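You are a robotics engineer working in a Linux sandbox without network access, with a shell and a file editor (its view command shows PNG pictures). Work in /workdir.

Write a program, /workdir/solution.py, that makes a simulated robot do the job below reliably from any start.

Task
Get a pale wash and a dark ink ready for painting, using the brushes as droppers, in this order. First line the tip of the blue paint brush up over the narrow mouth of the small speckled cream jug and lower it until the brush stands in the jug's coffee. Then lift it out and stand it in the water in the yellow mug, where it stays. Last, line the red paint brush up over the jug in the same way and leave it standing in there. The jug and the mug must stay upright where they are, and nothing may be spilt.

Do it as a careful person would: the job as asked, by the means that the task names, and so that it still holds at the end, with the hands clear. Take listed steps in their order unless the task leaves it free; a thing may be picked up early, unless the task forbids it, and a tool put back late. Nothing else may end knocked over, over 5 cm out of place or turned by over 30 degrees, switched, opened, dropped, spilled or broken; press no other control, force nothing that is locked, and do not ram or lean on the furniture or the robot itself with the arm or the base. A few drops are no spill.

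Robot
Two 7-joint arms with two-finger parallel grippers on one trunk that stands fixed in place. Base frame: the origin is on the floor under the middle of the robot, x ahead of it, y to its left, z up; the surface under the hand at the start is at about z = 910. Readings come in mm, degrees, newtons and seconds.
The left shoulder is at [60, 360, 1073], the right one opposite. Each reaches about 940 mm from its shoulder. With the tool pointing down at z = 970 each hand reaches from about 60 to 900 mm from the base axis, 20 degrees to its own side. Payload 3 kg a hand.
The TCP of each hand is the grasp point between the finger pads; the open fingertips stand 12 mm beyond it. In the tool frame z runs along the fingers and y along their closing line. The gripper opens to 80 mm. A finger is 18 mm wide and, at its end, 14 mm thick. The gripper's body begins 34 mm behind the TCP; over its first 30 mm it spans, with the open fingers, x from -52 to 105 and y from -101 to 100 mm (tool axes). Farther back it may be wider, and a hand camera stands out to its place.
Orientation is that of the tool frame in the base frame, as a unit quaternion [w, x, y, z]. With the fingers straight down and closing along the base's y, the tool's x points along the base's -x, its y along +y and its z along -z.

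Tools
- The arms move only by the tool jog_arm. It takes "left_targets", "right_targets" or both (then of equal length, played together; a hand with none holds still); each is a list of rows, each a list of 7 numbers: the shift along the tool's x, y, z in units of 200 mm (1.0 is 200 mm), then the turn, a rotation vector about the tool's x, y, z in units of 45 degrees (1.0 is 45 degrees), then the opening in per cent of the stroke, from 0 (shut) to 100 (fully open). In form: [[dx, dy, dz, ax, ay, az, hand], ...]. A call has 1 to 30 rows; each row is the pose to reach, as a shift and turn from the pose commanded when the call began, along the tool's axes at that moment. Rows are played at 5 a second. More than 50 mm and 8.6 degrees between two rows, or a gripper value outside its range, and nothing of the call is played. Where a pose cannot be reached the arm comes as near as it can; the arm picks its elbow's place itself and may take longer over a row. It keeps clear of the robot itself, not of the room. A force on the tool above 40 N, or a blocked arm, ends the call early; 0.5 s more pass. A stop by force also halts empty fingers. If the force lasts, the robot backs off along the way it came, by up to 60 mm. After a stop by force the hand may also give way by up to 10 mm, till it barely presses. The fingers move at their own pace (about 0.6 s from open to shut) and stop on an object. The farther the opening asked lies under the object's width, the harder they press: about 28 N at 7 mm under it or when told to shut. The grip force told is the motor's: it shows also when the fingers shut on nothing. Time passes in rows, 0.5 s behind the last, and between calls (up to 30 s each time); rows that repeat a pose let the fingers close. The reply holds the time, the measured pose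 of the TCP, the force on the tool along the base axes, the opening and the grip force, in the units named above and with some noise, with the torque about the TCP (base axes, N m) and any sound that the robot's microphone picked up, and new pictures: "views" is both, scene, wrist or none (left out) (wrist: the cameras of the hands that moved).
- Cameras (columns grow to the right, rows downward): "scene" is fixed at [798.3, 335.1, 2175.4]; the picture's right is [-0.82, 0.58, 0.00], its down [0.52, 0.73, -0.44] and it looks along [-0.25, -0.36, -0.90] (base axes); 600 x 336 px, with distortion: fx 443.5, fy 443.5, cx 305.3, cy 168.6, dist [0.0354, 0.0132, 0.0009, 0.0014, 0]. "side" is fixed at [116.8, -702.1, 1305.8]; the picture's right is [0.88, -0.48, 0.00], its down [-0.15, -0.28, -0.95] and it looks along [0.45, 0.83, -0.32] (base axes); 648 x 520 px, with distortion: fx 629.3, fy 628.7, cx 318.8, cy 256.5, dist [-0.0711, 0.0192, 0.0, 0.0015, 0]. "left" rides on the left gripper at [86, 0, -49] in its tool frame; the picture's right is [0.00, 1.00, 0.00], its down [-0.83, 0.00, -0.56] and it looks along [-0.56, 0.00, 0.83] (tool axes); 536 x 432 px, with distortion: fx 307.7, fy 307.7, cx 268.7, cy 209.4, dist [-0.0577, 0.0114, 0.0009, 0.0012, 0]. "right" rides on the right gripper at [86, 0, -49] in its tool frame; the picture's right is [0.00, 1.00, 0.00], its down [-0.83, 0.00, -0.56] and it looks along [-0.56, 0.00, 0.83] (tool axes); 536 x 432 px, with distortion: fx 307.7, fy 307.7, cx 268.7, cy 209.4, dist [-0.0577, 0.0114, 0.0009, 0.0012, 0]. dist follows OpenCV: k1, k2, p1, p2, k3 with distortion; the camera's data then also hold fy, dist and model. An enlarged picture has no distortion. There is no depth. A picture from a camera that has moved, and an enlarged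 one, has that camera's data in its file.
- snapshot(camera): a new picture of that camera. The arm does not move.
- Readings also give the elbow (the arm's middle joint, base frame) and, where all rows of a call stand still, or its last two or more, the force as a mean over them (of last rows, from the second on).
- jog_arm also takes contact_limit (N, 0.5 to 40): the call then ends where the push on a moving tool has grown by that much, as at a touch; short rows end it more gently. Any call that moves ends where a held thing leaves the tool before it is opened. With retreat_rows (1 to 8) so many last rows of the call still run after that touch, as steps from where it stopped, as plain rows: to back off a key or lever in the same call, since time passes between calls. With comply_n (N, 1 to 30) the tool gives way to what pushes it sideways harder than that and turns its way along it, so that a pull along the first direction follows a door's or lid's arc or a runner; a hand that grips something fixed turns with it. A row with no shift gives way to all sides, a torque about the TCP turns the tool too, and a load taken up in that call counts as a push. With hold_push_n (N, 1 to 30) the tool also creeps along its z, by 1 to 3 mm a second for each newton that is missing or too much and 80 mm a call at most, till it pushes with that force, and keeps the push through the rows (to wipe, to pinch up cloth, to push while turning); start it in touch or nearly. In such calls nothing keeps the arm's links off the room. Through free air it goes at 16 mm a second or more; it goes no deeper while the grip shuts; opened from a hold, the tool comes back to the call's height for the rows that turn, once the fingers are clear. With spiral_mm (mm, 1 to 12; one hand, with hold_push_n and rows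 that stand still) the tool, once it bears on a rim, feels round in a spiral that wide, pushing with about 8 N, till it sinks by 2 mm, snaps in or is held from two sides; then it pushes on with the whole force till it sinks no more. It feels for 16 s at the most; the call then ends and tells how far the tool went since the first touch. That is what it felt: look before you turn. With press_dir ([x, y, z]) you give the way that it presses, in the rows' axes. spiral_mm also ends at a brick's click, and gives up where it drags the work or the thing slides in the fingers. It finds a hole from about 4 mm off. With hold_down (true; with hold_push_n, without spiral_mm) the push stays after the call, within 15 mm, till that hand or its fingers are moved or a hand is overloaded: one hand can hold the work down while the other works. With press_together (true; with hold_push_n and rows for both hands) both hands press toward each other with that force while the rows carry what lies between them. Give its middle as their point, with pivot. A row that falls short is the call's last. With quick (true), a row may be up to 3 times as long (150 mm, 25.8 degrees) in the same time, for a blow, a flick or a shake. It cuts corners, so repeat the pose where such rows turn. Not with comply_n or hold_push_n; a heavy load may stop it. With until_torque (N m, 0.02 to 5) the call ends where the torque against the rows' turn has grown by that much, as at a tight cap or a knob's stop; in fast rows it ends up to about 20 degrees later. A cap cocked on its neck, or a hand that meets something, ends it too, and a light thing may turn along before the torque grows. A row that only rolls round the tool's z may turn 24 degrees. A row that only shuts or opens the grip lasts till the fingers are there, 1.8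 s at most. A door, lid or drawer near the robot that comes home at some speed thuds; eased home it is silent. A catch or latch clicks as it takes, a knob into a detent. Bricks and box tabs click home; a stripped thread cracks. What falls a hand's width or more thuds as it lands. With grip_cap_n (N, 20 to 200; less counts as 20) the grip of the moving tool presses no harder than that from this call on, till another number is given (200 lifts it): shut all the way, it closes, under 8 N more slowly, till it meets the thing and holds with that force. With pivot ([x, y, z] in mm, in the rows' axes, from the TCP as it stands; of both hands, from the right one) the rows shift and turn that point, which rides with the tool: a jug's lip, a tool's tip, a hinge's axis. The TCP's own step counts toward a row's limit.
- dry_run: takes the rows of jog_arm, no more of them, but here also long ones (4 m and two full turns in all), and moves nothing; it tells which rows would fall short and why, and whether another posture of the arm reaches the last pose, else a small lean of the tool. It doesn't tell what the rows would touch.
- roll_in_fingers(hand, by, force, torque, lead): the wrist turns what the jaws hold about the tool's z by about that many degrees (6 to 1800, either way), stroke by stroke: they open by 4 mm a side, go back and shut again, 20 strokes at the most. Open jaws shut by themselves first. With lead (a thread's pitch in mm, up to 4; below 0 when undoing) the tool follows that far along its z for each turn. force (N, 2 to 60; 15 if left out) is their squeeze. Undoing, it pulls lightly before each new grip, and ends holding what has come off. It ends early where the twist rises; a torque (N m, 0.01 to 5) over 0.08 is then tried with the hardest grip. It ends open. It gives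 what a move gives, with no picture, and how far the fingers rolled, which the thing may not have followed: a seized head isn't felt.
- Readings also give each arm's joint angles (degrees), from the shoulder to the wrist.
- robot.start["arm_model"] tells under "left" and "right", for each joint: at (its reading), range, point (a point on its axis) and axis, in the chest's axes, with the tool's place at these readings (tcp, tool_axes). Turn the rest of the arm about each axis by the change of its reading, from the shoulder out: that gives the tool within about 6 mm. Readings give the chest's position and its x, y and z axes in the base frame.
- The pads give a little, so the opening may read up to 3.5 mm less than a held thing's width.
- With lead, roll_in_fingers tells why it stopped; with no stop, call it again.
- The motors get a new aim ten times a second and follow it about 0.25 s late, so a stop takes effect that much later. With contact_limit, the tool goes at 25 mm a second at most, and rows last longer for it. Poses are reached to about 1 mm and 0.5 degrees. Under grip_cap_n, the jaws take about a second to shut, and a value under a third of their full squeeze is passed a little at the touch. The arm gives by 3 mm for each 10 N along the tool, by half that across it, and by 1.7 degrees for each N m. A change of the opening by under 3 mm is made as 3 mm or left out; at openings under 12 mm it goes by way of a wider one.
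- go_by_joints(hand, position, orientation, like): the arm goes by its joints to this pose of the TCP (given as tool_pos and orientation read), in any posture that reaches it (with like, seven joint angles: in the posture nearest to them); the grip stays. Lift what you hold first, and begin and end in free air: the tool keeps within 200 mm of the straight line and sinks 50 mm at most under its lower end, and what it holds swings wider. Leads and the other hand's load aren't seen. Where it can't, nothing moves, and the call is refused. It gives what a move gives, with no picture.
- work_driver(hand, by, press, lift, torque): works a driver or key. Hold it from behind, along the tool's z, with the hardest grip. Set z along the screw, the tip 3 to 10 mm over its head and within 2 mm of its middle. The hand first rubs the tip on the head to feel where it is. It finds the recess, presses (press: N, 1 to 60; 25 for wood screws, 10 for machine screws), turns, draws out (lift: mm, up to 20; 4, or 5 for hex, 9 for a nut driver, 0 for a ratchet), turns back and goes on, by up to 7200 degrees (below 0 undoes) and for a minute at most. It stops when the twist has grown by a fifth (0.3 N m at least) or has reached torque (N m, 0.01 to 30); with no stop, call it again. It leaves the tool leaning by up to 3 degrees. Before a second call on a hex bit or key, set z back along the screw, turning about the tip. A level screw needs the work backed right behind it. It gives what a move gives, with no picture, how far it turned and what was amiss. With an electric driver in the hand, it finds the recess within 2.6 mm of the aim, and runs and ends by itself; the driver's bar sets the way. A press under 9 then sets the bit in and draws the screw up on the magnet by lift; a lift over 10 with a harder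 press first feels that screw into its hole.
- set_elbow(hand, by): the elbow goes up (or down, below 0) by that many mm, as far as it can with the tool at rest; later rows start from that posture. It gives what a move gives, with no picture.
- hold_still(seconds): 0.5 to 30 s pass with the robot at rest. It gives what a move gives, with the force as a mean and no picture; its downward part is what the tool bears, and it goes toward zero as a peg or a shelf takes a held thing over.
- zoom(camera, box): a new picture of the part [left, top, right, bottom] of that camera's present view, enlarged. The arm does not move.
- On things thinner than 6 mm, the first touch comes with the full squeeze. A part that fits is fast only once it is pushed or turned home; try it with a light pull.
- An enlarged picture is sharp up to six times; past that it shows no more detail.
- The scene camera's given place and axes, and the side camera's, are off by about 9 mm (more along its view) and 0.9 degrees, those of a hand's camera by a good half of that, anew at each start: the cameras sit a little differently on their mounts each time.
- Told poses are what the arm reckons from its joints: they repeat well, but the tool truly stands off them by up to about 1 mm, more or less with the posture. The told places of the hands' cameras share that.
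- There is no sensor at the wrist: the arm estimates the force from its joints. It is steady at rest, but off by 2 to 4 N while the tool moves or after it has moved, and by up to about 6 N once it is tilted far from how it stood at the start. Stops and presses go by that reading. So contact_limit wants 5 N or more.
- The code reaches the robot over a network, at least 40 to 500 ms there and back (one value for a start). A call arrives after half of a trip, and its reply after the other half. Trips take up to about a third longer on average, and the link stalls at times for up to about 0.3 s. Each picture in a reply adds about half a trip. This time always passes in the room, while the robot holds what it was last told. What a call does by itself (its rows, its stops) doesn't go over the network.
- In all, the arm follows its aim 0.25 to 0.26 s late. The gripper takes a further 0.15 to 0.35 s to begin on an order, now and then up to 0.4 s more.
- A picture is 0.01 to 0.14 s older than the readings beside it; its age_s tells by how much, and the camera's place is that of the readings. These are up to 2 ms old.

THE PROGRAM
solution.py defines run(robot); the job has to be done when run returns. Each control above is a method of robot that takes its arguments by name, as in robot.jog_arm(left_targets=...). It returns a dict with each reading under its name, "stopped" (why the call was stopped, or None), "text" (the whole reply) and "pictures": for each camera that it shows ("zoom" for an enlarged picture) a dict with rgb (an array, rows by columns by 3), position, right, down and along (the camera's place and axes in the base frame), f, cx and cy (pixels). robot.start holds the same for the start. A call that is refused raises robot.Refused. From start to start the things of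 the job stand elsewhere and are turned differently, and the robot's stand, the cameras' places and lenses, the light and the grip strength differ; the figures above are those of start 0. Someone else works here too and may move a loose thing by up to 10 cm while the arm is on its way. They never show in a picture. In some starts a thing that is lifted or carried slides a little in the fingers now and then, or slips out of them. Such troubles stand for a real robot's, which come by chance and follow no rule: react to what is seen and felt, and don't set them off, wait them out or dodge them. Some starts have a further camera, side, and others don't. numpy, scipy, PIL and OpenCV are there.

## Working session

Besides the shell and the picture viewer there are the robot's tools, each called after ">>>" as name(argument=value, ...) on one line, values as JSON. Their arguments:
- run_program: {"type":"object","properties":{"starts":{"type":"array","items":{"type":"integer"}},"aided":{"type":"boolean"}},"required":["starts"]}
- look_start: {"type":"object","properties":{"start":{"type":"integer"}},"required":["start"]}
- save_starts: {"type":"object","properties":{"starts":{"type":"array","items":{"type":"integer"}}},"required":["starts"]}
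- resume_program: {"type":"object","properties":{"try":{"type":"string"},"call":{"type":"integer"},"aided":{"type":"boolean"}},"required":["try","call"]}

Start 0 reads:
time_s: 0.0
left_tool_pos: [502.4, 196.7, 1252.4]
left_orientation: [0.0, 0.0, 1.0, 0.0]
left_force: [0.0, 0.0, 0.0]
left_wrist_torque: [0.0, 0.0, 0.0]
left_gripper_width: 80.1
left_gripper_force: 0.0
left_joint angles: [9.1, -15.7, 9.4, 108.8, 2.5, 86.7, 18.1]
left_elbow: [51.1, 348.1, 1399.1]
right_tool_pos: [471.7, -204.3, 1231.3]
right_orientation: [0.0, 0.001, 1.0, 0.0]
right_force: [0.0, 0.0, 0.0]
right_wrist_torque: [0.0, 0.0, 0.0]
right_gripper_width: 80.1
right_gripper_force: 0.1
right_joint angles: [9.5, -21.7, 9.1, 117.5, 3.4, 84.0, 17.7]
right_elbow: [17.1, -354.0, 1397.1]
chest position: [0.1, -0.1, 1073.0]
chest axes: [[1.0, -0.0002, 0.0], [0.0002, 1.0, 0.0], [0.0, 0.0, 1.0]]
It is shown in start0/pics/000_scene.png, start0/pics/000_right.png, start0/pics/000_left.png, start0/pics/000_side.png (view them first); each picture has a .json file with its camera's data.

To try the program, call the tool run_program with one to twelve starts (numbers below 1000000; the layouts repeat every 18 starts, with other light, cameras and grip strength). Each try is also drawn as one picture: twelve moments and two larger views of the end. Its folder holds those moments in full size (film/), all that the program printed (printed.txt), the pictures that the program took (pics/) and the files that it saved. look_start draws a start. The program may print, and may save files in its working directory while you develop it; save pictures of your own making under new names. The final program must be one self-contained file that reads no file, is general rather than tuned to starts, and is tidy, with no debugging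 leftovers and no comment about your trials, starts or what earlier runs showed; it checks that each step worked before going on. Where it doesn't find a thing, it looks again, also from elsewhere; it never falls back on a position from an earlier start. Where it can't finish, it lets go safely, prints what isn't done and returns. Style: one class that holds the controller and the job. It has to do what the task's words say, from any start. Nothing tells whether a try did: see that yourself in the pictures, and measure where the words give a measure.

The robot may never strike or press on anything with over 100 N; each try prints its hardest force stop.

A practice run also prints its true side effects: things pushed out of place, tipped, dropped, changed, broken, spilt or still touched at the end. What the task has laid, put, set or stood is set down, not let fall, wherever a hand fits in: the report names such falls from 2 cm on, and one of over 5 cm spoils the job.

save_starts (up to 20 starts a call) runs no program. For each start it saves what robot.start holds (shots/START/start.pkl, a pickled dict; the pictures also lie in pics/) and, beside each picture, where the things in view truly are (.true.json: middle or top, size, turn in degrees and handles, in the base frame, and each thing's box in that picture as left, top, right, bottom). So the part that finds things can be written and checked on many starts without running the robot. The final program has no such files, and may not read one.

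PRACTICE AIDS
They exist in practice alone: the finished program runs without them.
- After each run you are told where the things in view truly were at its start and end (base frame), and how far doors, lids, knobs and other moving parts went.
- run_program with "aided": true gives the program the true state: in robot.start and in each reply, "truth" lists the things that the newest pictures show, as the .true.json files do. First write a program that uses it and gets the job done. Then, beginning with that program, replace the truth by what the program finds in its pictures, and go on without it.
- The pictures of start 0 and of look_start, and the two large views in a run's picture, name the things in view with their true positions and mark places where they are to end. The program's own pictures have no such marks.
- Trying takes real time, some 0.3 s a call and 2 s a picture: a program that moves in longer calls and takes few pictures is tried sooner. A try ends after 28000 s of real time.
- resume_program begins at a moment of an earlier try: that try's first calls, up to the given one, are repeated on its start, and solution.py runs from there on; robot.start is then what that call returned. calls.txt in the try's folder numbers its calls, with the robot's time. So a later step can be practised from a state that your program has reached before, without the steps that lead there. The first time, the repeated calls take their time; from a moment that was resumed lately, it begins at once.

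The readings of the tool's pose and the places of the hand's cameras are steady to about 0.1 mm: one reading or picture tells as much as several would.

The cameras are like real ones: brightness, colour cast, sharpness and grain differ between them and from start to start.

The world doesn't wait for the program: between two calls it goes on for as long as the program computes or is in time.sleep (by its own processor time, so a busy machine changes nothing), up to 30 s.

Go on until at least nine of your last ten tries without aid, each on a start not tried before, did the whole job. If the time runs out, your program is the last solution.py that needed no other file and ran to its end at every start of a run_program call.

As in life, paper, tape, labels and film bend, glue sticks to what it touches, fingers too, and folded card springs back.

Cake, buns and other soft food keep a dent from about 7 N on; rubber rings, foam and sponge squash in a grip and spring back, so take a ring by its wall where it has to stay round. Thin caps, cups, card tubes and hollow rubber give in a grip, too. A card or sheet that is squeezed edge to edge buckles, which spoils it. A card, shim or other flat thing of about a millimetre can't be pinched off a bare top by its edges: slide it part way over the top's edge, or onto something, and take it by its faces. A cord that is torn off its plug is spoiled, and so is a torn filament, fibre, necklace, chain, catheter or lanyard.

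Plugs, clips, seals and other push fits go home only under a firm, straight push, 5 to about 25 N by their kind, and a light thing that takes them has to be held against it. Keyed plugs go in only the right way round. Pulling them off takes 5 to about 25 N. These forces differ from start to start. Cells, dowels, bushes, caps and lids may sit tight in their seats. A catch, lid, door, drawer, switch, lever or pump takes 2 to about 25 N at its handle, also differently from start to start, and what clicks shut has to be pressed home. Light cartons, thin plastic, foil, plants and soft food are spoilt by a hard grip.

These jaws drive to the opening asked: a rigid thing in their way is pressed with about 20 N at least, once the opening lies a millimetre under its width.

```bash
cd /workdir; ls -laR . | head -50; cat start0/pics/*.json; nproc; free -g; python3 --version
```

```text
.:
total 16
drwxr-xr-x  4 agent agent 4096 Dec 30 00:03 .
drwxr-xr-x 22 root  root  4096 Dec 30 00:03 ..
drwxr-xr-x  2 agent agent 4096 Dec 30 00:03 pics
drwxr-xr-x  3 agent agent 4096 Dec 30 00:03 start0

./pics:
total 8
drwxr-xr-x 2 agent agent 4096 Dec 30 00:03 .
drwxr-xr-x 4 agent agent 4096 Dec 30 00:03 ..

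./start0:
total 12
drwxr-xr-x 3 agent agent 4096 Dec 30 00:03 .
drwxr-xr-x 4 agent agent 4096 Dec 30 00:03 ..
drwxr-xr-x 2 agent agent 4096 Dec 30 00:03 pics

./start0/pics:
total 1476
drwxr-xr-x 2 agent agent   4096 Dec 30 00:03 .
drwxr-xr-x 3 agent agent   4096 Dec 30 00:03 ..
-rw-r--r-- 1 agent agent    273 Jan  1  1970 000_left.json
-rw-r--r-- 1 agent agent 317513 Jan  1  1970 000_left.png
-rw-r--r-- 1 agent agent    274 Jan  1  1970 000_right.json
-rw-r--r-- 1 agent agent 355801 Jan  1  1970 000_right.png
-rw-r--r-- 1 agent agent    273 Jan  1  1970 000_scene.json
-rw-r--r-- 1 agent agent 338838 Jan  1  1970 000_scene.png
-rw-r--r-- 1 agent agent    270 Jan  1  1970 000_side.json
-rw-r--r-- 1 agent agent 467783 Jan  1  1970 000_side.png
{"position": [417.7, 196.3, 1301.9], "right": [0.0006, 1.0, -0.0001], "down": [0.8261, -0.0004, 0.5635], "along": [0.5635, -0.0003, -0.8261], "f": 307.7, "cx": 268.7, "cy": 209.4, "fy": 307.7, "dist": [-0.0577, 0.0114, 0.0009, 0.0012, 0], "model": "radial", "age_s": 0.031}{"position": [385.0, -202.9, 1280.9], "right": [0.0023, 1.0, -0.0012], "down": [0.8267, -0.0012, 0.5627], "along": [0.5627, -0.0023, -0.8267], "f": 307.7, "cx": 268.7, "cy": 209.4, "fy": 307.7, "dist": [-0.0577, 0.0114, 0.0009, 0.0012, 0], "model": "radial", "age_s": 0.035}{"position": [798.3, 335.1, 2175.4], "right": [-0.8158, 0.5783, 0.0], "down": [0.5202, 0.7339, -0.4367], "along": [-0.2525, -0.3562, -0.8996], "f": 443.5, "cx": 305.3, "cy": 168.6, "fy": 443.5, "dist": [0.0354, 0.0132, 0.0009, 0.0014, 0], "model": "radial", "age_s": 0.027}{"position": [116.8, -702.1, 1305.8], "right": [0.879, -0.4768, 0.0], "down": [-0.1508, -0.278, -0.9487], "along": [0.4523, 0.8339, -0.3163], "f": 629.3, "cx": 318.8, "cy": 256.5, "fy": 628.7, "dist": [-0.0711, 0.0192, 0.0, 0.0015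, 0], "model": "radial", "age_s": 0.043}2
               total        used        free      shared  buff/cache   available
Mem:               3           0           3           0           0           3
Swap:              0           0           0
Python 3.13.15
```

View /workdir/start0/pics/000_scene.png

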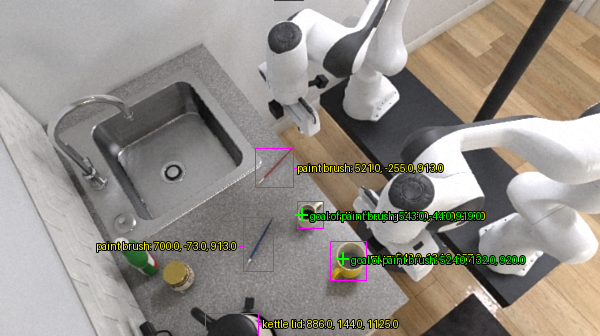

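View /workdir/start0/pics/000_right.png

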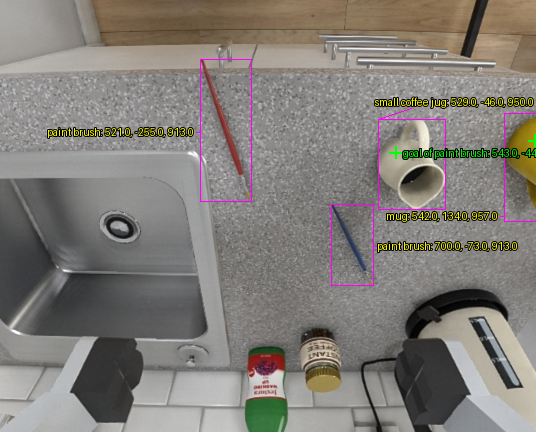

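View /workdir/start0/pics/000_left.png

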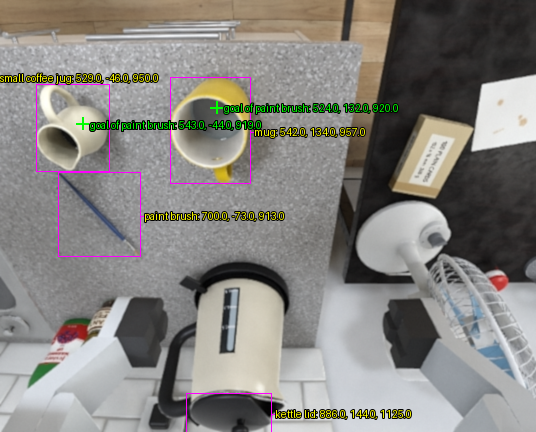

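View /workdir/start0/pics/000_side.png

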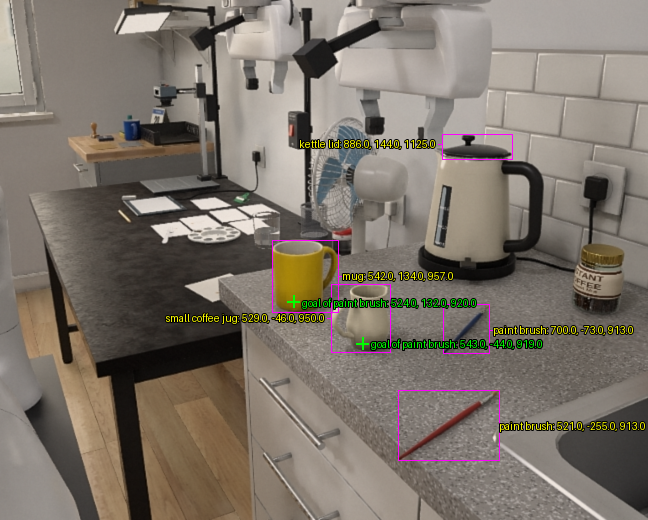

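>>> save_starts(starts=[0,1,2,3,4,5,6,7,8,9,10,11,12,13,14,15,16,17])

```text
shots/0: start.pkl, pics/000_scene.true.json, pics/000_right.true.json, pics/000_left.true.json, pics/000_side.true.json
shots/1: start.pkl, pics/000_scene.true.json, pics/000_right.true.json, pics/000_left.true.json, pics/000_side.true.json
shots/2: start.pkl, pics/000_scene.true.json, pics/000_right.true.json, pics/000_left.true.json, pics/000_side.true.json
shots/3: start.pkl, pics/000_scene.true.json, pics/000_right.true.json, pics/000_left.true.json, pics/000_side.true.json
shots/4: start.pkl, pics/000_scene.true.json, pics/000_right.true.json, pics/000_left.true.json, pics/000_side.true.json
shots/5: start.pkl, pics/000_scene.true.json, pics/000_right.true.json, pics/000_left.true.json, pics/000_side.true.json
shots/6: start.pkl, pics/000_scene.true.json, pics/000_right.true.json, pics/000_left.true.json, pics/000_side.true.json
shots/7: start.pkl, pics/000_scene.true.json, pics/000_right.true.json, pics/000_left.true.json, pics/000_side.true.json
shots/8: start.pkl, pics/000_scene.true.json, pics/000_right.true.json, pics/000_left.true.json, pics/000_side.true.json
shots/9: start.pkl, pics/000_scene.true.json, pics/000_right.true.json, pics/000_left.true.json, pics/000_side.true.json
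shots/10: start.pkl, pics/000_scene.true.json, pics/000_right.true.json, pics/000_left.true.json, pics/000_side.true.json
shots/11: start.pkl, pics/000_scene.true.json, pics/000_right.true.json, pics/000_left.true.json, pics/000_side.true.json
shots/12: start.pkl, pics/000_scene.true.json, pics/000_right.true.json, pics/000_left.true.json, pics/000_side.true.json
shots/13: start.pkl, pics/000_scene.true.json, pics/000_right.true.json, pics/000_left.true.json, pics/000_side.true.json
shots/14: start.pkl, pics/000_scene.true.json, pics/000_right.true.json, pics/000_left.true.json, pics/000_side.true.json
shots/15: start.pkl, pics/000_scene.true.json, pics/000_right.true.json, pics/000_left.true.json, pics/000_side.true.json
shots/16: start.pkl, pics/000_scene.true.json, pics/000_right.true.json, pics/000_left.true.json, pics/000_side.true.json
shots/17: start.pkl, pics/000_scene.true.json, pics/000_right.true.json, pics/000_left.true.json, pics/000_side.true.json
```

```bash
cd /workdir; ls -R shots/0 shots/1; cat shots/0/pics/*.true.json; python3 -c "
import pickle
d=pickle.load(open('shots/0/start.pkl','rb'))
for k,v in d.items():
    if k=='pictures':
        for c,p in v.items(): print(c,{a:(b.shape if a=='rgb' else b) for a,b in p.items()})
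    else: print(k,repr(v))
"
```

```text
shots/0:
pics
start.pkl

shots/0/pics:
000_left.json
000_left.png
000_left.true.json
000_right.json
000_right.png
000_right.true.json
000_scene.json
000_scene.png
000_scene.true.json
000_side.json
000_side.png
000_side.true.json

shots/1:
pics
start.pkl

shots/1/pics:
000_left.json
000_left.png
000_left.true.json
000_right.json
000_right.png
000_right.true.json
000_scene.json
000_scene.png
000_scene.true.json
000_side.json
000_side.png
000_side.true.json
{"time_s": 0.0, "things": [{"name": "paint brush", "centre": [700.0, -73.0, 913.0], "size": [185.0, 7.0, 7.0], "yaw": -151.0, "tilt": 1, "foot_top_z": [908.0, 919.0], "box": [58, 172, 140, 256]}, {"name": "small coffee jug", "centre": [529.0, -46.0, 950.0], "size": [92.0, 60.0, 80.0], "yaw": -174.0, "tilt": 0, "foot_top_z": [910.0, 990.0], "handles": [[486.0, -50.0, 961.0]], "box": [36, 84, 109, 171]}, {"name": "mug", "centre": [542.0, 134.0, 957.0], "size": [116.0, 78.0, 95.0], "yaw": 8.0, "tilt": 0, "foot_top_z": [910.0, 1005.0], "handles": [[595.0, 141.0, 965.0]], "box": [170, 77, 250, 183]}, {"name": "paint brush", "centre": [521.0, -255.0, 913.0], "size": [185.0, 7.0, 7.0], "yaw": -165.0, "tilt": 1, "foot_top_z": [908.0, 919.0]}, {"name": "kettle lid", "centre": [886.0, 144.0, 1125.0], "handles": [[879.0, 159.0, 1148.0]], "moves": "turns", "axis": [0.94, 0.34, 0.0], "pivot": [905.0, 89.0, 1125.0], "now": -0.0, "shut_open": [0.0, 82.0], "box": [186, 393, 271, 438]}]}{"time_s": 0.0, "things": [{"name": "paint brush", "centre": [700.0, -73.0, 913.0], "size": [185.0, 7.0, 7.0], "yaw": -151.0, "tilt": 1, "foot_top_z": [908.0, 919.0], "box": [331, 204, 373, 285]}, {"name": "small coffee jug", "centre": [529.0, -46.0, 950.0], "size": [92.0, 60.0, 80.0], "yaw": -174.0, "tilt": 0, "foot_top_z":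 [910.0, 990.0], "handles": [[486.0, -50.0, 961.0]], "box": [378, 119, 445, 209]}, {"name": "mug", "centre": [542.0, 134.0, 957.0], "size": [116.0, 78.0, 95.0], "yaw": 8.0, "tilt": 0, "foot_top_z": [910.0, 1005.0], "handles": [[595.0, 141.0, 965.0]], "box": [504, 113, 551, 221]}, {"name": "paint brush", "centre": [521.0, -255.0, 913.0], "size": [185.0, 7.0, 7.0], "yaw": -165.0, "tilt": 1, "foot_top_z": [908.0, 919.0], "box": [200, 59, 251, 201]}, {"name": "kettle lid", "centre": [886.0, 144.0, 1125.0], "handles": [[879.0, 159.0, 1148.0]], "moves": "turns", "axis": [0.94, 0.34, 0.0], "pivot": [905.0, 89.0, 1125.0], "now": -0.0, "shut_open": [0.0, 82.0]}]}{"time_s": 0.0, "things": [{"name": "paint brush", "centre": [700.0, -73.0, 913.0], "size": [185.0, 7.0, 7.0], "yaw": -151.0, "tilt": 1, "foot_top_z": [908.0, 919.0], "box": [243, 217, 273, 271]}, {"name": "small coffee jug", "centre": [529.0, -46.0, 950.0], "size": [92.0, 60.0, 80.0], "yaw": -174.0, "tilt": 0, "foot_top_z": [910.0, 990.0], "handles": [[486.0, -50.0, 961.0]], "box": [297, 201, 323, 228]}, {"name": "mug", "centre": [542.0, 134.0, 957.0], "size": [116.0, 78.0, 95.0], "yaw": 8.0, "tilt": 0, "foot_top_z": [910.0, 1005.0], "handles": [[595.0, 141.0, 965.0]], "box": [330, 241, 366, 280]}, {"name": "paint brush", "centre": [521.0, -255.0, 913.0], "size": [185.0, 7.0, 7.0], "yaw": -165.0, "tilt": 1, "foot_top_z": [908.0, 919.0], "box": [255, 148, 293, 187]}, {"name": "kettle lid", "centre": [886.0, 144.0, 1125.0], "handles": [[879.0, 159.0, 1148.0]], "moves": "turns", "axis": [0.94, 0.34, 0.0], "pivot": [905.0, 89.0, 1125.0], "now": -0.0, "shut_open": [0.0, 82.0], "box": [205, 313, 258, 338]}]}{"time_s": 0.0, "things": [{"name": "paint brush", "centre": [700.0, -73.0, 913.0], "size": [185.0, 7.0, 7.0], "yaw": -151.0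, "tilt": 1, "foot_top_z": [908.0, 919.0], "box": [443, 304, 489, 353]}, {"name": "small coffee jug", "centre": [529.0, -46.0, 950.0], "size": [92.0, 60.0, 80.0], "yaw": -174.0, "tilt": 0, "foot_top_z": [910.0, 990.0], "handles": [[486.0, -50.0, 961.0]], "box": [331, 284, 390, 352]}, {"name": "mug", "centre": [542.0, 134.0, 957.0], "size": [116.0, 78.0, 95.0], "yaw": 8.0, "tilt": 0, "foot_top_z": [910.0, 1005.0], "handles": [[595.0, 141.0, 965.0]], "box": [272, 240, 338, 312]}, {"name": "paint brush", "centre": [521.0, -255.0, 913.0], "size": [185.0, 7.0, 7.0], "yaw": -165.0, "tilt": 1, "foot_top_z": [908.0, 919.0], "box": [398, 390, 499, 460]}, {"name": "kettle lid", "centre": [886.0, 144.0, 1125.0], "handles": [[879.0, 159.0, 1148.0]], "moves": "turns", "axis": [0.94, 0.34, 0.0], "pivot": [905.0, 89.0, 1125.0], "now": -0.0, "shut_open": [0.0, 82.0], "box": [442, 134, 512, 159]}]}stopped None
text 'time_s: 0.0\nleft_tool_pos: [502.4, 196.7, 1252.4]\nleft_orientation: [0.0, 0.0, 1.0, 0.0]\nleft_force: [0.0, 0.0, 0.0]\nleft_wrist_torque: [0.0, 0.0, 0.0]\nleft_gripper_width: 80.1\nleft_gripper_force: 0.0\nleft_joint angles: [9.1, -15.7, 9.4, 108.8, 2.5, 86.7, 18.1]\nleft_elbow: [51.1, 348.1, 1399.1]\nright_tool_pos: [471.7, -204.3, 1231.3]\nright_orientation: [0.0, 0.001, 1.0, 0.0]\nright_force: [0.0, 0.0, 0.0]\nright_wrist_torque: [0.0, 0.0, 0.0]\nright_gripper_width: 80.1\nright_gripper_force: 0.1\nright_joint angles: [9.5, -21.7, 9.1, 117.5, 3.4, 84.0, 17.7]\nright_elbow: [17.1, -354.0, 1397.1]\nchest position: [0.1, -0.1, 1073.0]\nchest axes: [[1.0, -0.0002, 0.0], [0.0002, 1.0, 0.0], [0.0, 0.0, 1.0]]'
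time_s 0.0
left_tool_pos [502.4, 196.7, 1252.4]
left_orientation [0.0, 0.0, 1.0, 0.0]
left_force [0.0, 0.0, 0.0]
left_wrist_torque [0.0, 0.0, 0.0]
left_gripper_width 80.1
left_gripper_force 0.0
left_joint angles [9.1, -15.7, 9.4, 108.8, 2.5, 86.7, 18.1]
left_elbow [51.1, 348.1, 1399.1]
right_tool_pos [471.7, -204.3, 1231.3]
right_orientation [0.0, 0.001, 1.0, 0.0]
right_force [0.0, 0.0, 0.0]
right_wrist_torque [0.0, 0.0, 0.0]
right_gripper_width 80.1
right_gripper_force 0.1
right_joint angles [9.5, -21.7, 9.1, 117.5, 3.4, 84.0, 17.7]
right_elbow [17.1, -354.0, 1397.1]
chest position [0.1, -0.1, 1073.0]
chest axes [[1.0, -0.0002, 0.0], [0.0002, 1.0, 0.0], [0.0, 0.0, 1.0]]
scene {'position': array([ 798.3,  335.1, 2175.4]), 'right': array([-0.8158,  0.5783,  0.    ]), 'down': array([ 0.5202,  0.7339, -0.4367]), 'along': array([-0.2525, -0.3562, -0.8996]), 'f': 443.5, 'cx': 305.3, 'cy': 168.6, 'fy': 443.5, 'dist': array([0.0354, 0.0132, 0.0009, 0.0014, 0.    ]), 'model': 'radial', 'age_s': 0.027, 'rgb': (336, 600, 3)}
right {'position': array([ 385. , -202.9, 1280.9]), 'right': array([ 0.0023,  1.    , -0.0012]), 'down': array([ 0.8267, -0.0012,  0.5627]), 'along': array([ 0.5627, -0.0023, -0.8267]), 'f': 307.7, 'cx': 268.7, 'cy': 209.4, 'fy': 307.7, 'dist': array([-0.0577,  0.0114,  0.0009,  0.0012,  0.    ]), 'model': 'radial', 'age_s': 0.035, 'rgb': (432, 536, 3)}
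left {'position': array([ 417.7,  196.3, 1301.9]), 'right': array([ 6.e-04,  1.e+00, -1.e-04]), 'down': array([ 8.261e-01, -4.000e-04,  5.635e-01]), 'along': array([ 5.635e-01, -3.000e-04, -8.261e-01]), 'f': 307.7, 'cx': 268.7, 'cy': 209.4, 'fy': 307.7, 'dist': array([-0.0577,  0.0114,  0.0009,  0.0012,  0.    ]), 'model': 'radial', 'age_s': 0.031, 'rgb': (432, 536, 3)}
side {'position': array([ 116.8, -702.1, 1305.8]), 'right': array([ 0.879 , -0.4768,  0.    ]), 'down': array([-0.1508, -0.278 , -0.9487]), 'along': array([ 0.4523,  0.8339, -0.3163]), 'f': 629.3, 'cx': 318.8, 'cy': 256.5, 'fy': 628.7, 'dist': array([-0.0711,  0.0192,  0.    ,  0.0015,  0.    ]), 'model': 'radial', 'age_s': 0.043, 'rgb': (520, 648, 3)}
arm_model {'left': {'at': [9.12, -15.72, 9.41, 108.82, 2.52, 86.68, 18.09], 'range': [[-164.0, 164.0], [-99.0, 99.0], [-164.0, 164.0], [6.0, 174.0], [-164.0, 164.0], [-33.0, 179.0], [-209.0, 119.0]], 'point': [[60.0, 360.0, 0.0], [60.0, 360.0, 0.0], [-24.5, 373.6, 304.2], [50.7, 347.8, 326.2], [418.6, 224.2, 386.4], [418.6, 224.2, 386.4], [502.3, 197.0, 279.4]], 'axis': [[0.0, 0.0, -1.0], [0.1586, 0.9873, 0.0], [0.2675, -0.043, -0.9626], [0.3118, 0.9491, 0.0443], [-0.9493, 0.3091, 0.0576], [0.3097, 0.9508, 0.0003], [-0.0004, -0.0002, 1.0]], 'slides': [False, False, False, False, False, False, False], 'tcp': [502.3, 197.0, 179.4], 'tool_axes': [[-1.0, -0.0009, -0.0004], [-0.0009, 1.0, 0.0002], [0.0004, 0.0002, -1.0]]}, 'right': {'at': [9.51, -21.7, 9.14, 117.48, 3.35, 84.02, 17.71], 'range': [[-164.0, 164.0], [-99.0, 99.0], [-164.0, 164.0], [6.0, 174.0], [-164.0, 164.0], [-33.0, 179.0], [-209.0, 119.0]], 'point': [[60.0, -360.0, 0.0], [60.0, -360.0, 0.0], [-55.3, -379.3, 293.6], [17.2, -353.9, 323.7], [387.9, -230.8, 365.4], [387.9, -230.8, 365.4], [471.7, -204.2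, 258.3]], 'axis': [[0.0, 0.0, 1.0], [-0.1651, 0.9863, 0.0], [-0.3647, -0.0611, 0.9291], [-0.3086, 0.9494, -0.0587], [0.9477, 0.3016, -0.1048], [-0.3033, 0.9529, -0.0006], [-0.0004, -0.0007, -1.0]], 'slides': [False, False, False, False, False, False, False], 'tcp': [471.6, -204.3, 158.3], 'tool_axes': [[-1.0, 0.0009, 0.0004], [0.0009, 1.0, -0.0007], [-0.0004, -0.0007, -1.0]]}}
```

```bash
cd /workdir; cat > summ.py <<'E'
import pickle,json,glob,sys
for s in (range(18) if len(sys.argv)<2 else map(int,sys.argv[1:])):
    d=pickle.load(open(f'shots/{s}/start.pkl','rb'))
    t=json.load(open(f'shots/{s}/pics/000_scene.true.json'))
    print(s,'L',d['left_tool_pos'],d['left_orientation'],'R',d['right_tool_pos'],d['right_orientation'],'chest',d['chest position'],list(d['pictures']))
    print('   cams',{c:(p['rgb'].shape[:2],p['f'],list(p['position'].round().astype(int).tolist())) for c,p in d['pictures'].items()})
    for x in t['things']:
        print('    ',x['name'],x['centre'],x.get('size'),x.get('yaw'),x.get('tilt'),x.get('foot_top_z'),x.get('handles'))
E
python3 summ.py
python3 -c "
from PIL import Image
for cam in ['scene','left','right']:
  for part in range(2):
    ims=[Image.open(f'shots/{s}/pics/000_{cam}.png') for s in range(part*9,part*9+9)]
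    w=max(i.width for i in ims);h=max(i.height for i in ims)
    M=Image.new('RGB',(w*3,h*3))
    for k,i in enumerate(ims): M.paste(i,(k%3*w,k//3*h))
    M.save(f'/tmp/m_{cam}{part}.png')
"
```

```text
0 L [502.4, 196.7, 1252.4] [0.0, 0.0, 1.0, 0.0] R [471.7, -204.3, 1231.3] [0.0, 0.001, 1.0, 0.0] chest [0.1, -0.1, 1073.0] ['scene', 'right', 'left', 'side']
   cams {'scene': ((336, 600), 443.5, [798, 335, 2175]), 'right': ((432, 536), 307.7, [385, -203, 1281]), 'left': ((432, 536), 307.7, [418, 196, 1302]), 'side': ((520, 648), 629.3, [117, -702, 1306])}
     paint brush [700.0, -73.0, 913.0] [185.0, 7.0, 7.0] -151.0 1 [908.0, 919.0] None
     small coffee jug [529.0, -46.0, 950.0] [92.0, 60.0, 80.0] -174.0 0 [910.0, 990.0] [[486.0, -50.0, 961.0]]
     mug [542.0, 134.0, 957.0] [116.0, 78.0, 95.0] 8.0 0 [910.0, 1005.0] [[595.0, 141.0, 965.0]]
     paint brush [521.0, -255.0, 913.0] [185.0, 7.0, 7.0] -165.0 1 [908.0, 919.0] None
     kettle lid [886.0, 144.0, 1125.0] None None None None [[879.0, 159.0, 1148.0]]
1 L [515.5, 291.4, 1270.1] [0.0, 0.0, 1.0, 0.0] R [508.9, -182.6, 1251.9] [0.0, 0.0, 1.0, 0.001] chest [0.2, -0.0, 1073.2] ['scene', 'right', 'left', 'side']
   cams {'scene': ((336, 600), 409.8, [813, 281, 1900]), 'right': ((432, 536), 307.7, [424, -184, 1301]), 'left': ((432, 536), 307.7, [428, 291, 1320]), 'side': ((520, 648), 653.5, [232, 764, 1374])}
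     paint brush [506.0, -35.0, 913.0] [185.0, 7.0, 7.0] -89.0 1 [908.0, 919.0] None
     small coffee jug [645.0, 91.0, 950.0] [92.0, 60.0, 80.0] -160.0 0 [910.0, 990.0] [[605.0, 76.0, 961.0]]
     mug [652.0, 238.0, 957.0] [116.0, 78.0, 95.0] -174.0 0 [910.0, 1005.0] [[599.0, 232.0, 965.0]]
     paint brush [845.0, 37.0, 913.0] [185.0, 7.0, 7.0] 17.0 1 [908.0, 919.0] None
     kettle lid [886.0, 194.0, 1125.0] None None None None [[880.0, 209.0, 1148.0]]
2 L [557.9, 173.5, 1313.5] [0.0, 0.0, 1.0, 0.0] R [586.7, -281.6, 1309.3] [0.0, 0.0, 1.0, 0.0] chest [-0.1, 0.1, 1073.1] ['scene', 'right', 'left', 'side']
   cams {'scene': ((336, 600), 330.9, [811, -212, 1876]), 'right': ((432, 536), 307.7, [500, -282, 1358]), 'left': ((432, 536), 307.7, [472, 174, 1363]), 'side': ((520, 648), 609.3, [198, -686, 1318])}
     paint brush [797.0, -35.0, 913.0] [185.0, 7.0, 7.0] 93.0 1 [908.0, 919.0] None
     small coffee jug [689.0, -19.0, 950.0] [92.0, 60.0, 80.0] -94.0 0 [910.0, 990.0] [[686.0, -61.0, 961.0]]
     mug [680.0, 180.0, 957.0] [116.0, 78.0, 95.0] -52.0 0 [910.0, 1005.0] [[713.0, 137.0, 965.0]]
     paint brush [658.0, -232.0, 914.0] [185.0, 7.0, 7.0] -129.0 1 [909.0, 919.0] None
     kettle lid [936.0, 144.0, 1125.0] None None None None [[929.0, 159.0, 1148.0]]
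3 L [552.7, 232.6, 1233.0] [0.0, 0.0, 1.0, 0.0] R [517.5, -206.0, 1283.7] [0.0, 0.0, 1.0, 0.0] chest [0.0, 0.0, 1073.1] ['scene', 'right', 'left', 'side']
   cams {'scene': ((336, 600), 410.6, [484, 67, 1993]), 'right': ((432, 536), 307.7, [430, -206, 1333]), 'left': ((432, 536), 307.7, [470, 233, 1278]), 'side': ((520, 648), 628.3, [26, -689, 1277])}
     paint brush [560.0, -99.0, 913.0] [185.0, 7.0, 7.0] 164.0 1 [908.0, 919.0] None
     small coffee jug [564.0, 74.0, 950.0] [92.0, 60.0, 80.0] 33.0 0 [910.0, 990.0] [[600.0, 97.0, 961.0]]
     mug [616.0, 228.0, 957.0] [116.0, 78.0, 95.0] 59.0 0 [910.0, 1005.0] [[644.0, 274.0, 965.0]]
     paint brush [725.0, -225.0, 914.0] [185.0, 7.0, 7.0] -53.0 1 [909.0, 919.0] None
     kettle lid [886.0, 144.0, 1125.0] None None None None [[879.0, 159.0, 1148.0]]
     kettle switch [812.0, 62.0, 948.0] None None None None [[809.0, 58.0, 952.0]]
     kettle [895.0, 117.0, 1024.0] [219.0, 156.0, 196.0] -70.0 0 [926.0, 1122.0] [[927.0, 29.0, 1039.0]]
4 L [497.1, 211.9, 1302.2] [0.0, 0.0, 1.0, 0.0] R [610.9, -166.5, 1273.0] [0.0, 0.0, 1.0, 0.0] chest [-0.0, -0.2, 1072.8] ['scene', 'right', 'left', 'side']
   cams {'scene': ((336, 600), 443.5, [472, 104, 1908]), 'right': ((432, 536), 307.7, [526, -166, 1322]), 'left': ((432, 536), 307.7, [411, 211, 1352]), 'side': ((520, 648), 636.1, [267, -717, 1260])}
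     paint brush [640.0, 17.0, 913.0] [185.0, 7.0, 7.0] 146.0 1 [908.0, 919.0] None
     small coffee jug [482.0, 53.0, 950.0] [92.0, 60.0, 80.0] -96.0 0 [910.0, 990.0] [[478.0, 11.0, 961.0]]
     mug [683.0, 168.0, 957.0] [116.0, 78.0, 95.0] -49.0 0 [910.0, 1005.0] [[718.0, 128.0, 965.0]]
     paint brush [596.0, -141.0, 913.0] [185.0, 7.0, 7.0] -27.0 1 [908.0, 919.0] None
     lid [930.0, -110.0, 999.0] [61.0, 61.0, 15.0] -100.0 0 [991.0, 1006.0] None
     kettle lid [886.0, 144.0, 1125.0] None None None None [[879.0, 159.0, 1148.0]]
     kettle switch [812.0, 62.0, 948.0] None None None None [[809.0, 58.0, 952.0]]
5 L [628.2, 241.8, 1251.6] [0.0, 0.0, 1.0, 0.0] R [533.0, -214.7, 1295.5] [0.0, 0.001, 1.0, -0.001] chest [-0.1, 0.2, 1073.1] ['scene', 'right', 'left', 'side']
   cams {'scene': ((336, 600), 296.2, [688, -86, 1980]), 'right': ((432, 536), 307.7, [448, -213, 1345]), 'left': ((432, 536), 307.7, [543, 240, 1301]), 'side': ((520, 648), 593.1, [196, -701, 1464])}
     paint brush [810.0, -153.0, 913.0] [185.0, 7.0, 7.0] -60.0 1 [908.0, 919.0] None
     small coffee jug [517.0, -47.0, 950.0] [92.0, 60.0, 80.0] 125.0 0 [910.0, 990.0] [[492.0, -12.0, 961.0]]
     mug [548.0, 202.0, 957.0] [116.0, 78.0, 95.0] -110.0 0 [910.0, 1005.0] [[529.0, 152.0, 965.0]]
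     paint brush [688.0, -172.0, 913.0] [185.0, 7.0, 7.0] -64.0 1 [908.0, 919.0] None
     kettle lid [886.0, 94.0, 1125.0] None None None None [[879.0, 109.0, 1148.0]]
     kettle [895.0, 67.0, 1024.0] [219.0, 156.0, 196.0] -70.0 0 [926.0, 1122.0] [[927.0, -21.0, 1039.0]]
     desk fan vanes [853.0, 492.0, 1015.0] None None None None None
     kettle switch [812.0, 12.0, 948.0] None None None None [[809.0, 8.0, 952.0]]
     kettle base [884.0, 97.0, 921.0] [179.0, 179.0, 23.0] -70.0 0 [910.0, 933.0] None
6 L [515.5, 299.7, 1295.4] [0.0, 0.001, 1.0, 0.0] R [518.0, -158.0, 1252.6] [0.0, 0.001, 1.0, 0.0] chest [0.1, 0.1, 1072.9] ['scene', 'right', 'left', 'side']
   cams {'scene': ((336, 600), 443.5, [786, 35, 1902]), 'right': ((432, 536), 307.7, [432, -159, 1302]), 'left': ((432, 536), 307.7, [429, 301, 1345]), 'side': ((520, 648), 628.2, [15, -631, 1316])}
     paint brush [520.0, 187.0, 913.0] [185.0, 7.0, 7.0] 103.0 1 [908.0, 919.0] None
     small coffee jug [619.0, 22.0, 950.0] [92.0, 60.0, 80.0] 172.0 0 [910.0, 990.0] [[576.0, 27.0, 961.0]]
     mug [681.0, 128.0, 957.0] [116.0, 78.0, 95.0] 5.0 0 [910.0, 1005.0] [[734.0, 133.0, 965.0]]
     paint brush [565.0, -263.0, 913.0] [185.0, 7.0, 7.0] 166.0 1 [908.0, 919.0] None
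     kettle lid [886.0, 144.0, 1125.0] None None None None [[879.0, 159.0, 1148.0]]
7 L [575.8, 286.0, 1294.5] [0.0, 0.001, 1.0, 0.0] R [608.4, -182.2, 1224.5] [0.001, 0.0, 1.0, 0.0] chest [0.0, -0.1, 1073.1] ['scene', 'right', 'left', 'side']
   cams {'scene': ((336, 600), 393.4, [659, 129, 1949]), 'right': ((432, 536), 307.7, [522, -183, 1274]), 'left': ((432, 536), 307.7, [490, 287, 1344]), 'side': ((520, 648), 653.5, [182, 722, 1445])}
     paint brush [668.0, 83.0, 913.0] [185.0, 7.0, 7.0] 95.0 1 [908.0, 919.0] None
     small coffee jug [555.0, -63.0, 950.0] [92.0, 60.0, 80.0] -106.0 0 [910.0, 990.0] [[543.0, -104.0, 961.0]]
     mug [682.0, 241.0, 957.0] [116.0, 78.0, 95.0] 0.0 0 [910.0, 1005.0] [[736.0, 241.0, 965.0]]
     paint brush [738.0, -114.0, 913.0] [185.0, 7.0, 7.0] -141.0 1 [908.0, 919.0] None
     kettle lid [886.0, 144.0, 1125.0] None None None None [[879.0, 159.0, 1148.0]]
     lid [930.0, -110.0, 999.0] [61.0, 61.0, 15.0] -100.0 0 [991.0, 1006.0] None
     kettle switch [812.0, 62.0, 948.0] None None None None [[809.0, 58.0, 952.0]]
     coffee jar [930.0, -110.0, 956.0] [72.0, 72.0, 93.0] -100.0 0 [910.0, 1003.0] None
     washing-up liquid [990.0, -210.0, 1022.0] [78.0, 50.0, 225.0] -85.0 0 [910.0, 1135.0] None
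8 L [464.8, 136.8, 1287.3] [0.001, 0.002, 1.0, -0.001] R [543.0, -298.3, 1286.2] [-0.001, 0.001, 1.0, 0.001] chest [-0.0, 0.0, 1073.1] ['scene', 'right', 'left', 'side']
   cams {'scene': ((336, 600), 310.9, [792, -81, 1949]), 'right': ((432, 536), 307.7, [458, -299, 1335]), 'left': ((432, 536), 307.7, [378, 136, 1337]), 'side': ((520, 648), 648.4, [293, 734, 1300])}
     paint brush [699.0, -202.0, 913.0] [185.0, 7.0, 7.0] -129.0 1 [908.0, 919.0] None
     small coffee jug [750.0, -11.0, 950.0] [92.0, 60.0, 80.0] -99.0 0 [910.0, 990.0] [[743.0, -54.0, 961.0]]
     mug [708.0, 242.0, 957.0] [116.0, 78.0, 95.0] -77.0 0 [910.0, 1005.0] [[720.0, 190.0, 965.0]]
     paint brush [860.0, -171.0, 913.0] [185.0, 7.0, 7.0] -105.0 1 [908.0, 919.0] None
9 L [508.6, 241.7, 1269.9] [0.0, 0.0, 1.0, 0.0] R [549.3, -99.2, 1289.8] [0.0, 0.0, 1.0, 0.0] chest [0.0, -0.1, 1072.8] ['scene', 'right', 'left', 'side']
   cams {'scene': ((336, 600), 443.5, [540, 304, 2291]), 'right': ((432, 536), 307.7, [464, -100, 1339]), 'left': ((432, 536), 307.7, [422, 242, 1319]), 'side': ((520, 648), 653.5, [838, 1139, 1517])}
     paint brush [695.0, 152.0, 913.0] [185.0, 7.0, 7.0] 69.0 1 [908.0, 919.0] None
     small coffee jug [488.0, -8.0, 950.0] [92.0, 60.0, 80.0] 38.0 0 [910.0, 990.0] [[522.0, 18.0, 961.0]]
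     mug [575.0, 257.0, 957.0] [116.0, 78.0, 95.0] -13.0 0 [910.0, 1005.0] [[628.0, 244.0, 965.0]]
     paint brush [695.0, -79.0, 913.0] [185.0, 7.0, 7.0] -115.0 1 [908.0, 919.0] None
     kettle lid [886.0, 144.0, 1125.0] None None None None [[879.0, 159.0, 1148.0]]
10 L [563.9, 331.8, 1278.1] [0.0, 0.001, 1.0, 0.0] R [625.0, -175.2, 1219.4] [0.0, 0.0, 1.0, 0.0] chest [0.1, 0.2, 1073.1] ['scene', 'right', 'left', 'side']
   cams {'scene': ((336, 600), 443.5, [519, 110, 1905]), 'right': ((432, 536), 307.7, [538, -176, 1268]), 'left': ((432, 536), 307.7, [478, 333, 1328]), 'side': ((520, 648), 653.5, [334, 780, 1339])}
     paint brush [771.0, 99.0, 913.0] [185.0, 7.0, 7.0] 102.0 1 [908.0, 919.0] None
     small coffee jug [634.0, -17.0, 950.0] [92.0, 60.0, 80.0] 80.0 0 [910.0, 990.0] [[642.0, 25.0, 961.0]]
     mug [587.0, 142.0, 957.0] [116.0, 78.0, 95.0] -51.0 0 [910.0, 1005.0] [[621.0, 100.0, 965.0]]
     paint brush [533.0, -130.0, 913.0] [185.0, 7.0, 7.0] 106.0 1 [908.0, 919.0] None
     lid [980.0, -110.0, 999.0] [61.0, 61.0, 15.0] -100.0 0 [991.0, 1006.0] None
     kettle switch [862.0, 62.0, 948.0] None None None None [[859.0, 58.0, 952.0]]
     kettle lid [936.0, 144.0, 1125.0] None None None None [[929.0, 159.0, 1148.0]]
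11 L [449.3, 183.4, 1309.3] [-0.001, -0.001, 1.0, 0.0] R [461.4, -258.8, 1219.4] [0.0, 0.0, 1.0, 0.0] chest [-0.0, 0.1, 1072.8] ['scene', 'right', 'left', 'side']
   cams {'scene': ((336, 600), 419.0, [623, -45, 1945]), 'right': ((432, 536), 307.7, [376, -259, 1269]), 'left': ((432, 536), 307.7, [362, 183, 1359]), 'side': ((520, 648), 653.5, [146, 1047, 1401])}
     paint brush [498.0, -17.0, 913.0] [185.0, 7.0, 7.0] -90.0 1 [908.0, 919.0] None
     small coffee jug [666.0, -57.0, 950.0] [92.0, 60.0, 80.0] 71.0 0 [910.0, 990.0] [[680.0, -17.0, 961.0]]
     mug [680.0, 161.0, 957.0] [116.0, 78.0, 95.0] -133.0 0 [910.0, 1005.0] [[643.0, 122.0, 965.0]]
     paint brush [605.0, -272.0, 913.0] [185.0, 7.0, 7.0] -28.0 1 [908.0, 919.0] None
12 L [558.9, 239.0, 1252.6] [0.001, 0.0, 1.0, 0.0] R [606.9, -145.6, 1269.0] [0.0, 0.0, 1.0, 0.0] chest [0.1, -0.0, 1072.9] ['scene', 'right', 'left', 'side']
   cams {'scene': ((336, 600), 443.5, [583, 116, 1998]), 'right': ((432, 536), 307.7, [520, -145, 1318]), 'left': ((432, 536), 307.7, [474, 240, 1302]), 'side': ((520, 648), 612.9, [44, -662, 1267])}
     paint brush [721.0, 103.0, 913.0] [185.0, 7.0, 7.0] -88.0 1 [908.0, 919.0] None
     small coffee jug [543.0, -4.0, 950.0] [92.0, 60.0, 80.0] -72.0 0 [910.0, 990.0] [[556.0, -44.0, 961.0]]
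     mug [611.0, 253.0, 957.0] [116.0, 78.0, 95.0] 20.0 0 [910.0, 1005.0] [[661.0, 271.0, 965.0]]
     paint brush [820.0, -154.0, 913.0] [185.0, 7.0, 7.0] 97.0 1 [908.0, 919.0] None
     kettle lid [936.0, 144.0, 1125.0] None None None None [[929.0, 159.0, 1148.0]]
13 L [573.9, 224.8, 1229.4] [0.0, 0.001, 1.0, -0.001] R [502.5, -201.4, 1273.2] [0.001, 0.0, 1.0, -0.001] chest [0.0, 0.0, 1073.0] ['scene', 'right', 'left', 'side']
   cams {'scene': ((336, 600), 376.0, [627, -248, 1939]), 'right': ((432, 536), 307.7, [417, -201, 1322]), 'left': ((432, 536), 307.7, [488, 224, 1279]), 'side': ((520, 648), 653.5, [764, 772, 1310])}
     paint brush [621.0, -128.0, 913.0] [185.0, 7.0, 7.0] -147.0 1 [908.0, 919.0] None
     small coffee jug [696.0, 64.0, 950.0] [92.0, 60.0, 80.0] -92.0 0 [910.0, 990.0] [[694.0, 22.0, 961.0]]
     mug [659.0, 177.0, 957.0] [116.0, 78.0, 95.0] -2.0 0 [910.0, 1005.0] [[712.0, 176.0, 965.0]]
     paint brush [821.0, -201.0, 914.0] [185.0, 7.0, 7.0] -98.0 1 [909.0, 919.0] None
     kettle lid [886.0, 144.0, 1125.0] None None None None [[879.0, 159.0, 1148.0]]
     kettle switch [812.0, 62.0, 948.0] None None None None [[809.0, 58.0, 952.0]]
     kettle [895.0, 117.0, 1024.0] [219.0, 156.0, 196.0] -70.0 0 [926.0, 1122.0] [[927.0, 29.0, 1039.0]]
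     kettle base [884.0, 147.0, 921.0] [179.0, 179.0, 23.0] -70.0 0 [910.0, 933.0] None
14 L [525.5, 250.7, 1301.4] [0.001, -0.001, 1.0, -0.001] R [590.1, -298.3, 1291.1] [0.0, 0.0, 1.0, 0.0] chest [0.1, -0.1, 1072.9] ['scene', 'right', 'left', 'side']
   cams {'scene': ((336, 600), 365.1, [275, -60, 1934]), 'right': ((432, 536), 307.7, [503, -299, 1340]), 'left': ((432, 536), 307.7, [440, 252, 1350]), 'side': ((520, 648), 644.9, [202, 773, 1244])}
     paint brush [445.0, -157.0, 913.0] [185.0, 7.0, 7.0] -90.0 1 [908.0, 919.0] None
     small coffee jug [556.0, 44.0, 950.0] [92.0, 60.0, 80.0] -160.0 0 [910.0, 990.0] [[516.0, 29.0, 961.0]]
     mug [518.0, 205.0, 957.0] [116.0, 78.0, 95.0] -75.0 0 [910.0, 1005.0] [[532.0, 153.0, 965.0]]
     paint brush [562.0, -188.0, 913.0] [185.0, 7.0, 7.0] -104.0 1 [908.0, 919.0] None
     kettle lid [836.0, 144.0, 1125.0] None None None None [[829.0, 159.0, 1148.0]]
     tap spout [870.0, -536.0, 1182.0] None None None None [[758.0, -536.0, 1146.0]]
     lid [880.0, -110.0, 999.0] [61.0, 61.0, 15.0] -100.0 0 [991.0, 1006.0] None
15 L [449.2, 184.5, 1319.8] [0.0, 0.0, 1.0, 0.0] R [629.9, -245.5, 1252.2] [0.0, 0.0, 1.0, 0.0] chest [0.2, 0.1, 1072.8] ['scene', 'right', 'left', 'side']
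   cams {'scene': ((336, 600), 400.9, [314, -84, 1878]), 'right': ((432, 536), 307.7, [545, -246, 1301]), 'left': ((432, 536), 307.7, [363, 184, 1369]), 'side': ((520, 648), 653.5, [136, 622, 1245])}
     paint brush [829.0, -77.0, 913.0] [185.0, 7.0, 7.0] 158.0 1 [908.0, 919.0] None
     small coffee jug [578.0, -11.0, 950.0] [92.0, 60.0, 80.0] 20.0 0 [910.0, 990.0] [[618.0, 3.0, 961.0]]
     mug [716.0, 129.0, 957.0] [116.0, 78.0, 95.0] 48.0 0 [910.0, 1005.0] [[752.0, 169.0, 965.0]]
     paint brush [615.0, -155.0, 913.0] [185.0, 7.0, 7.0] -116.0 1 [908.0, 919.0] None
16 L [516.9, 123.3, 1259.9] [0.0, 0.0, 1.0, 0.0] R [560.1, -362.4, 1303.8] [0.0, 0.0, 1.0, 0.0] chest [-0.1, 0.1, 1073.1] ['scene', 'right', 'left', 'side']
   cams {'scene': ((336, 600), 354.9, [575, -135, 1936]), 'right': ((432, 536), 307.7, [476, -361, 1353]), 'left': ((432, 536), 307.7, [431, 122, 1310]), 'side': ((520, 648), 653.5, [-10, -670, 1440])}
     paint brush [597.0, -202.0, 913.0] [185.0, 7.0, 7.0] -159.0 1 [908.0, 919.0] None
     small coffee jug [505.0, -96.0, 950.0] [92.0, 60.0, 80.0] -55.0 0 [910.0, 990.0] [[530.0, -131.0, 961.0]]
     mug [680.0, 0.0, 957.0] [116.0, 78.0, 95.0] 33.0 0 [910.0, 1005.0] [[725.0, 29.0, 965.0]]
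     paint brush [650.0, -299.0, 913.0] [185.0, 7.0, 7.0] -17.0 1 [908.0, 919.0] None
     kettle lid [886.0, 94.0, 1125.0] None None None None [[879.0, 109.0, 1148.0]]
     tap spout [920.0, -585.0, 1182.0] None None None None [[808.0, -585.0, 1146.0]]
     kettle switch [812.0, 12.0, 948.0] None None None None [[809.0, 8.0, 952.0]]
17 L [471.9, 111.2, 1243.7] [0.0, 0.001, 1.0, 0.0] R [518.9, -250.1, 1242.0] [0.0, 0.001, 1.0, 0.0] chest [-0.1, -0.1, 1072.9] ['scene', 'right', 'left', 'side']
   cams {'scene': ((336, 600), 443.5, [867, 150, 1971]), 'right': ((432, 536), 307.7, [434, -250, 1291]), 'left': ((432, 536), 307.7, [386, 110, 1294]), 'side': ((520, 648), 620.8, [694, 854, 1387])}
     paint brush [588.0, -170.0, 913.0] [185.0, 7.0, 7.0] -121.0 1 [908.0, 919.0] None
     small coffee jug [751.0, -52.0, 950.0] [92.0, 60.0, 80.0] -178.0 0 [910.0, 990.0] [[709.0, -53.0, 961.0]]
     mug [555.0, 191.0, 957.0] [116.0, 78.0, 95.0] 37.0 0 [910.0, 1005.0] [[598.0, 223.0, 965.0]]
     paint brush [840.0, -251.0, 913.0] [185.0, 7.0, 7.0] 0.0 1 [908.0, 919.0] None
```

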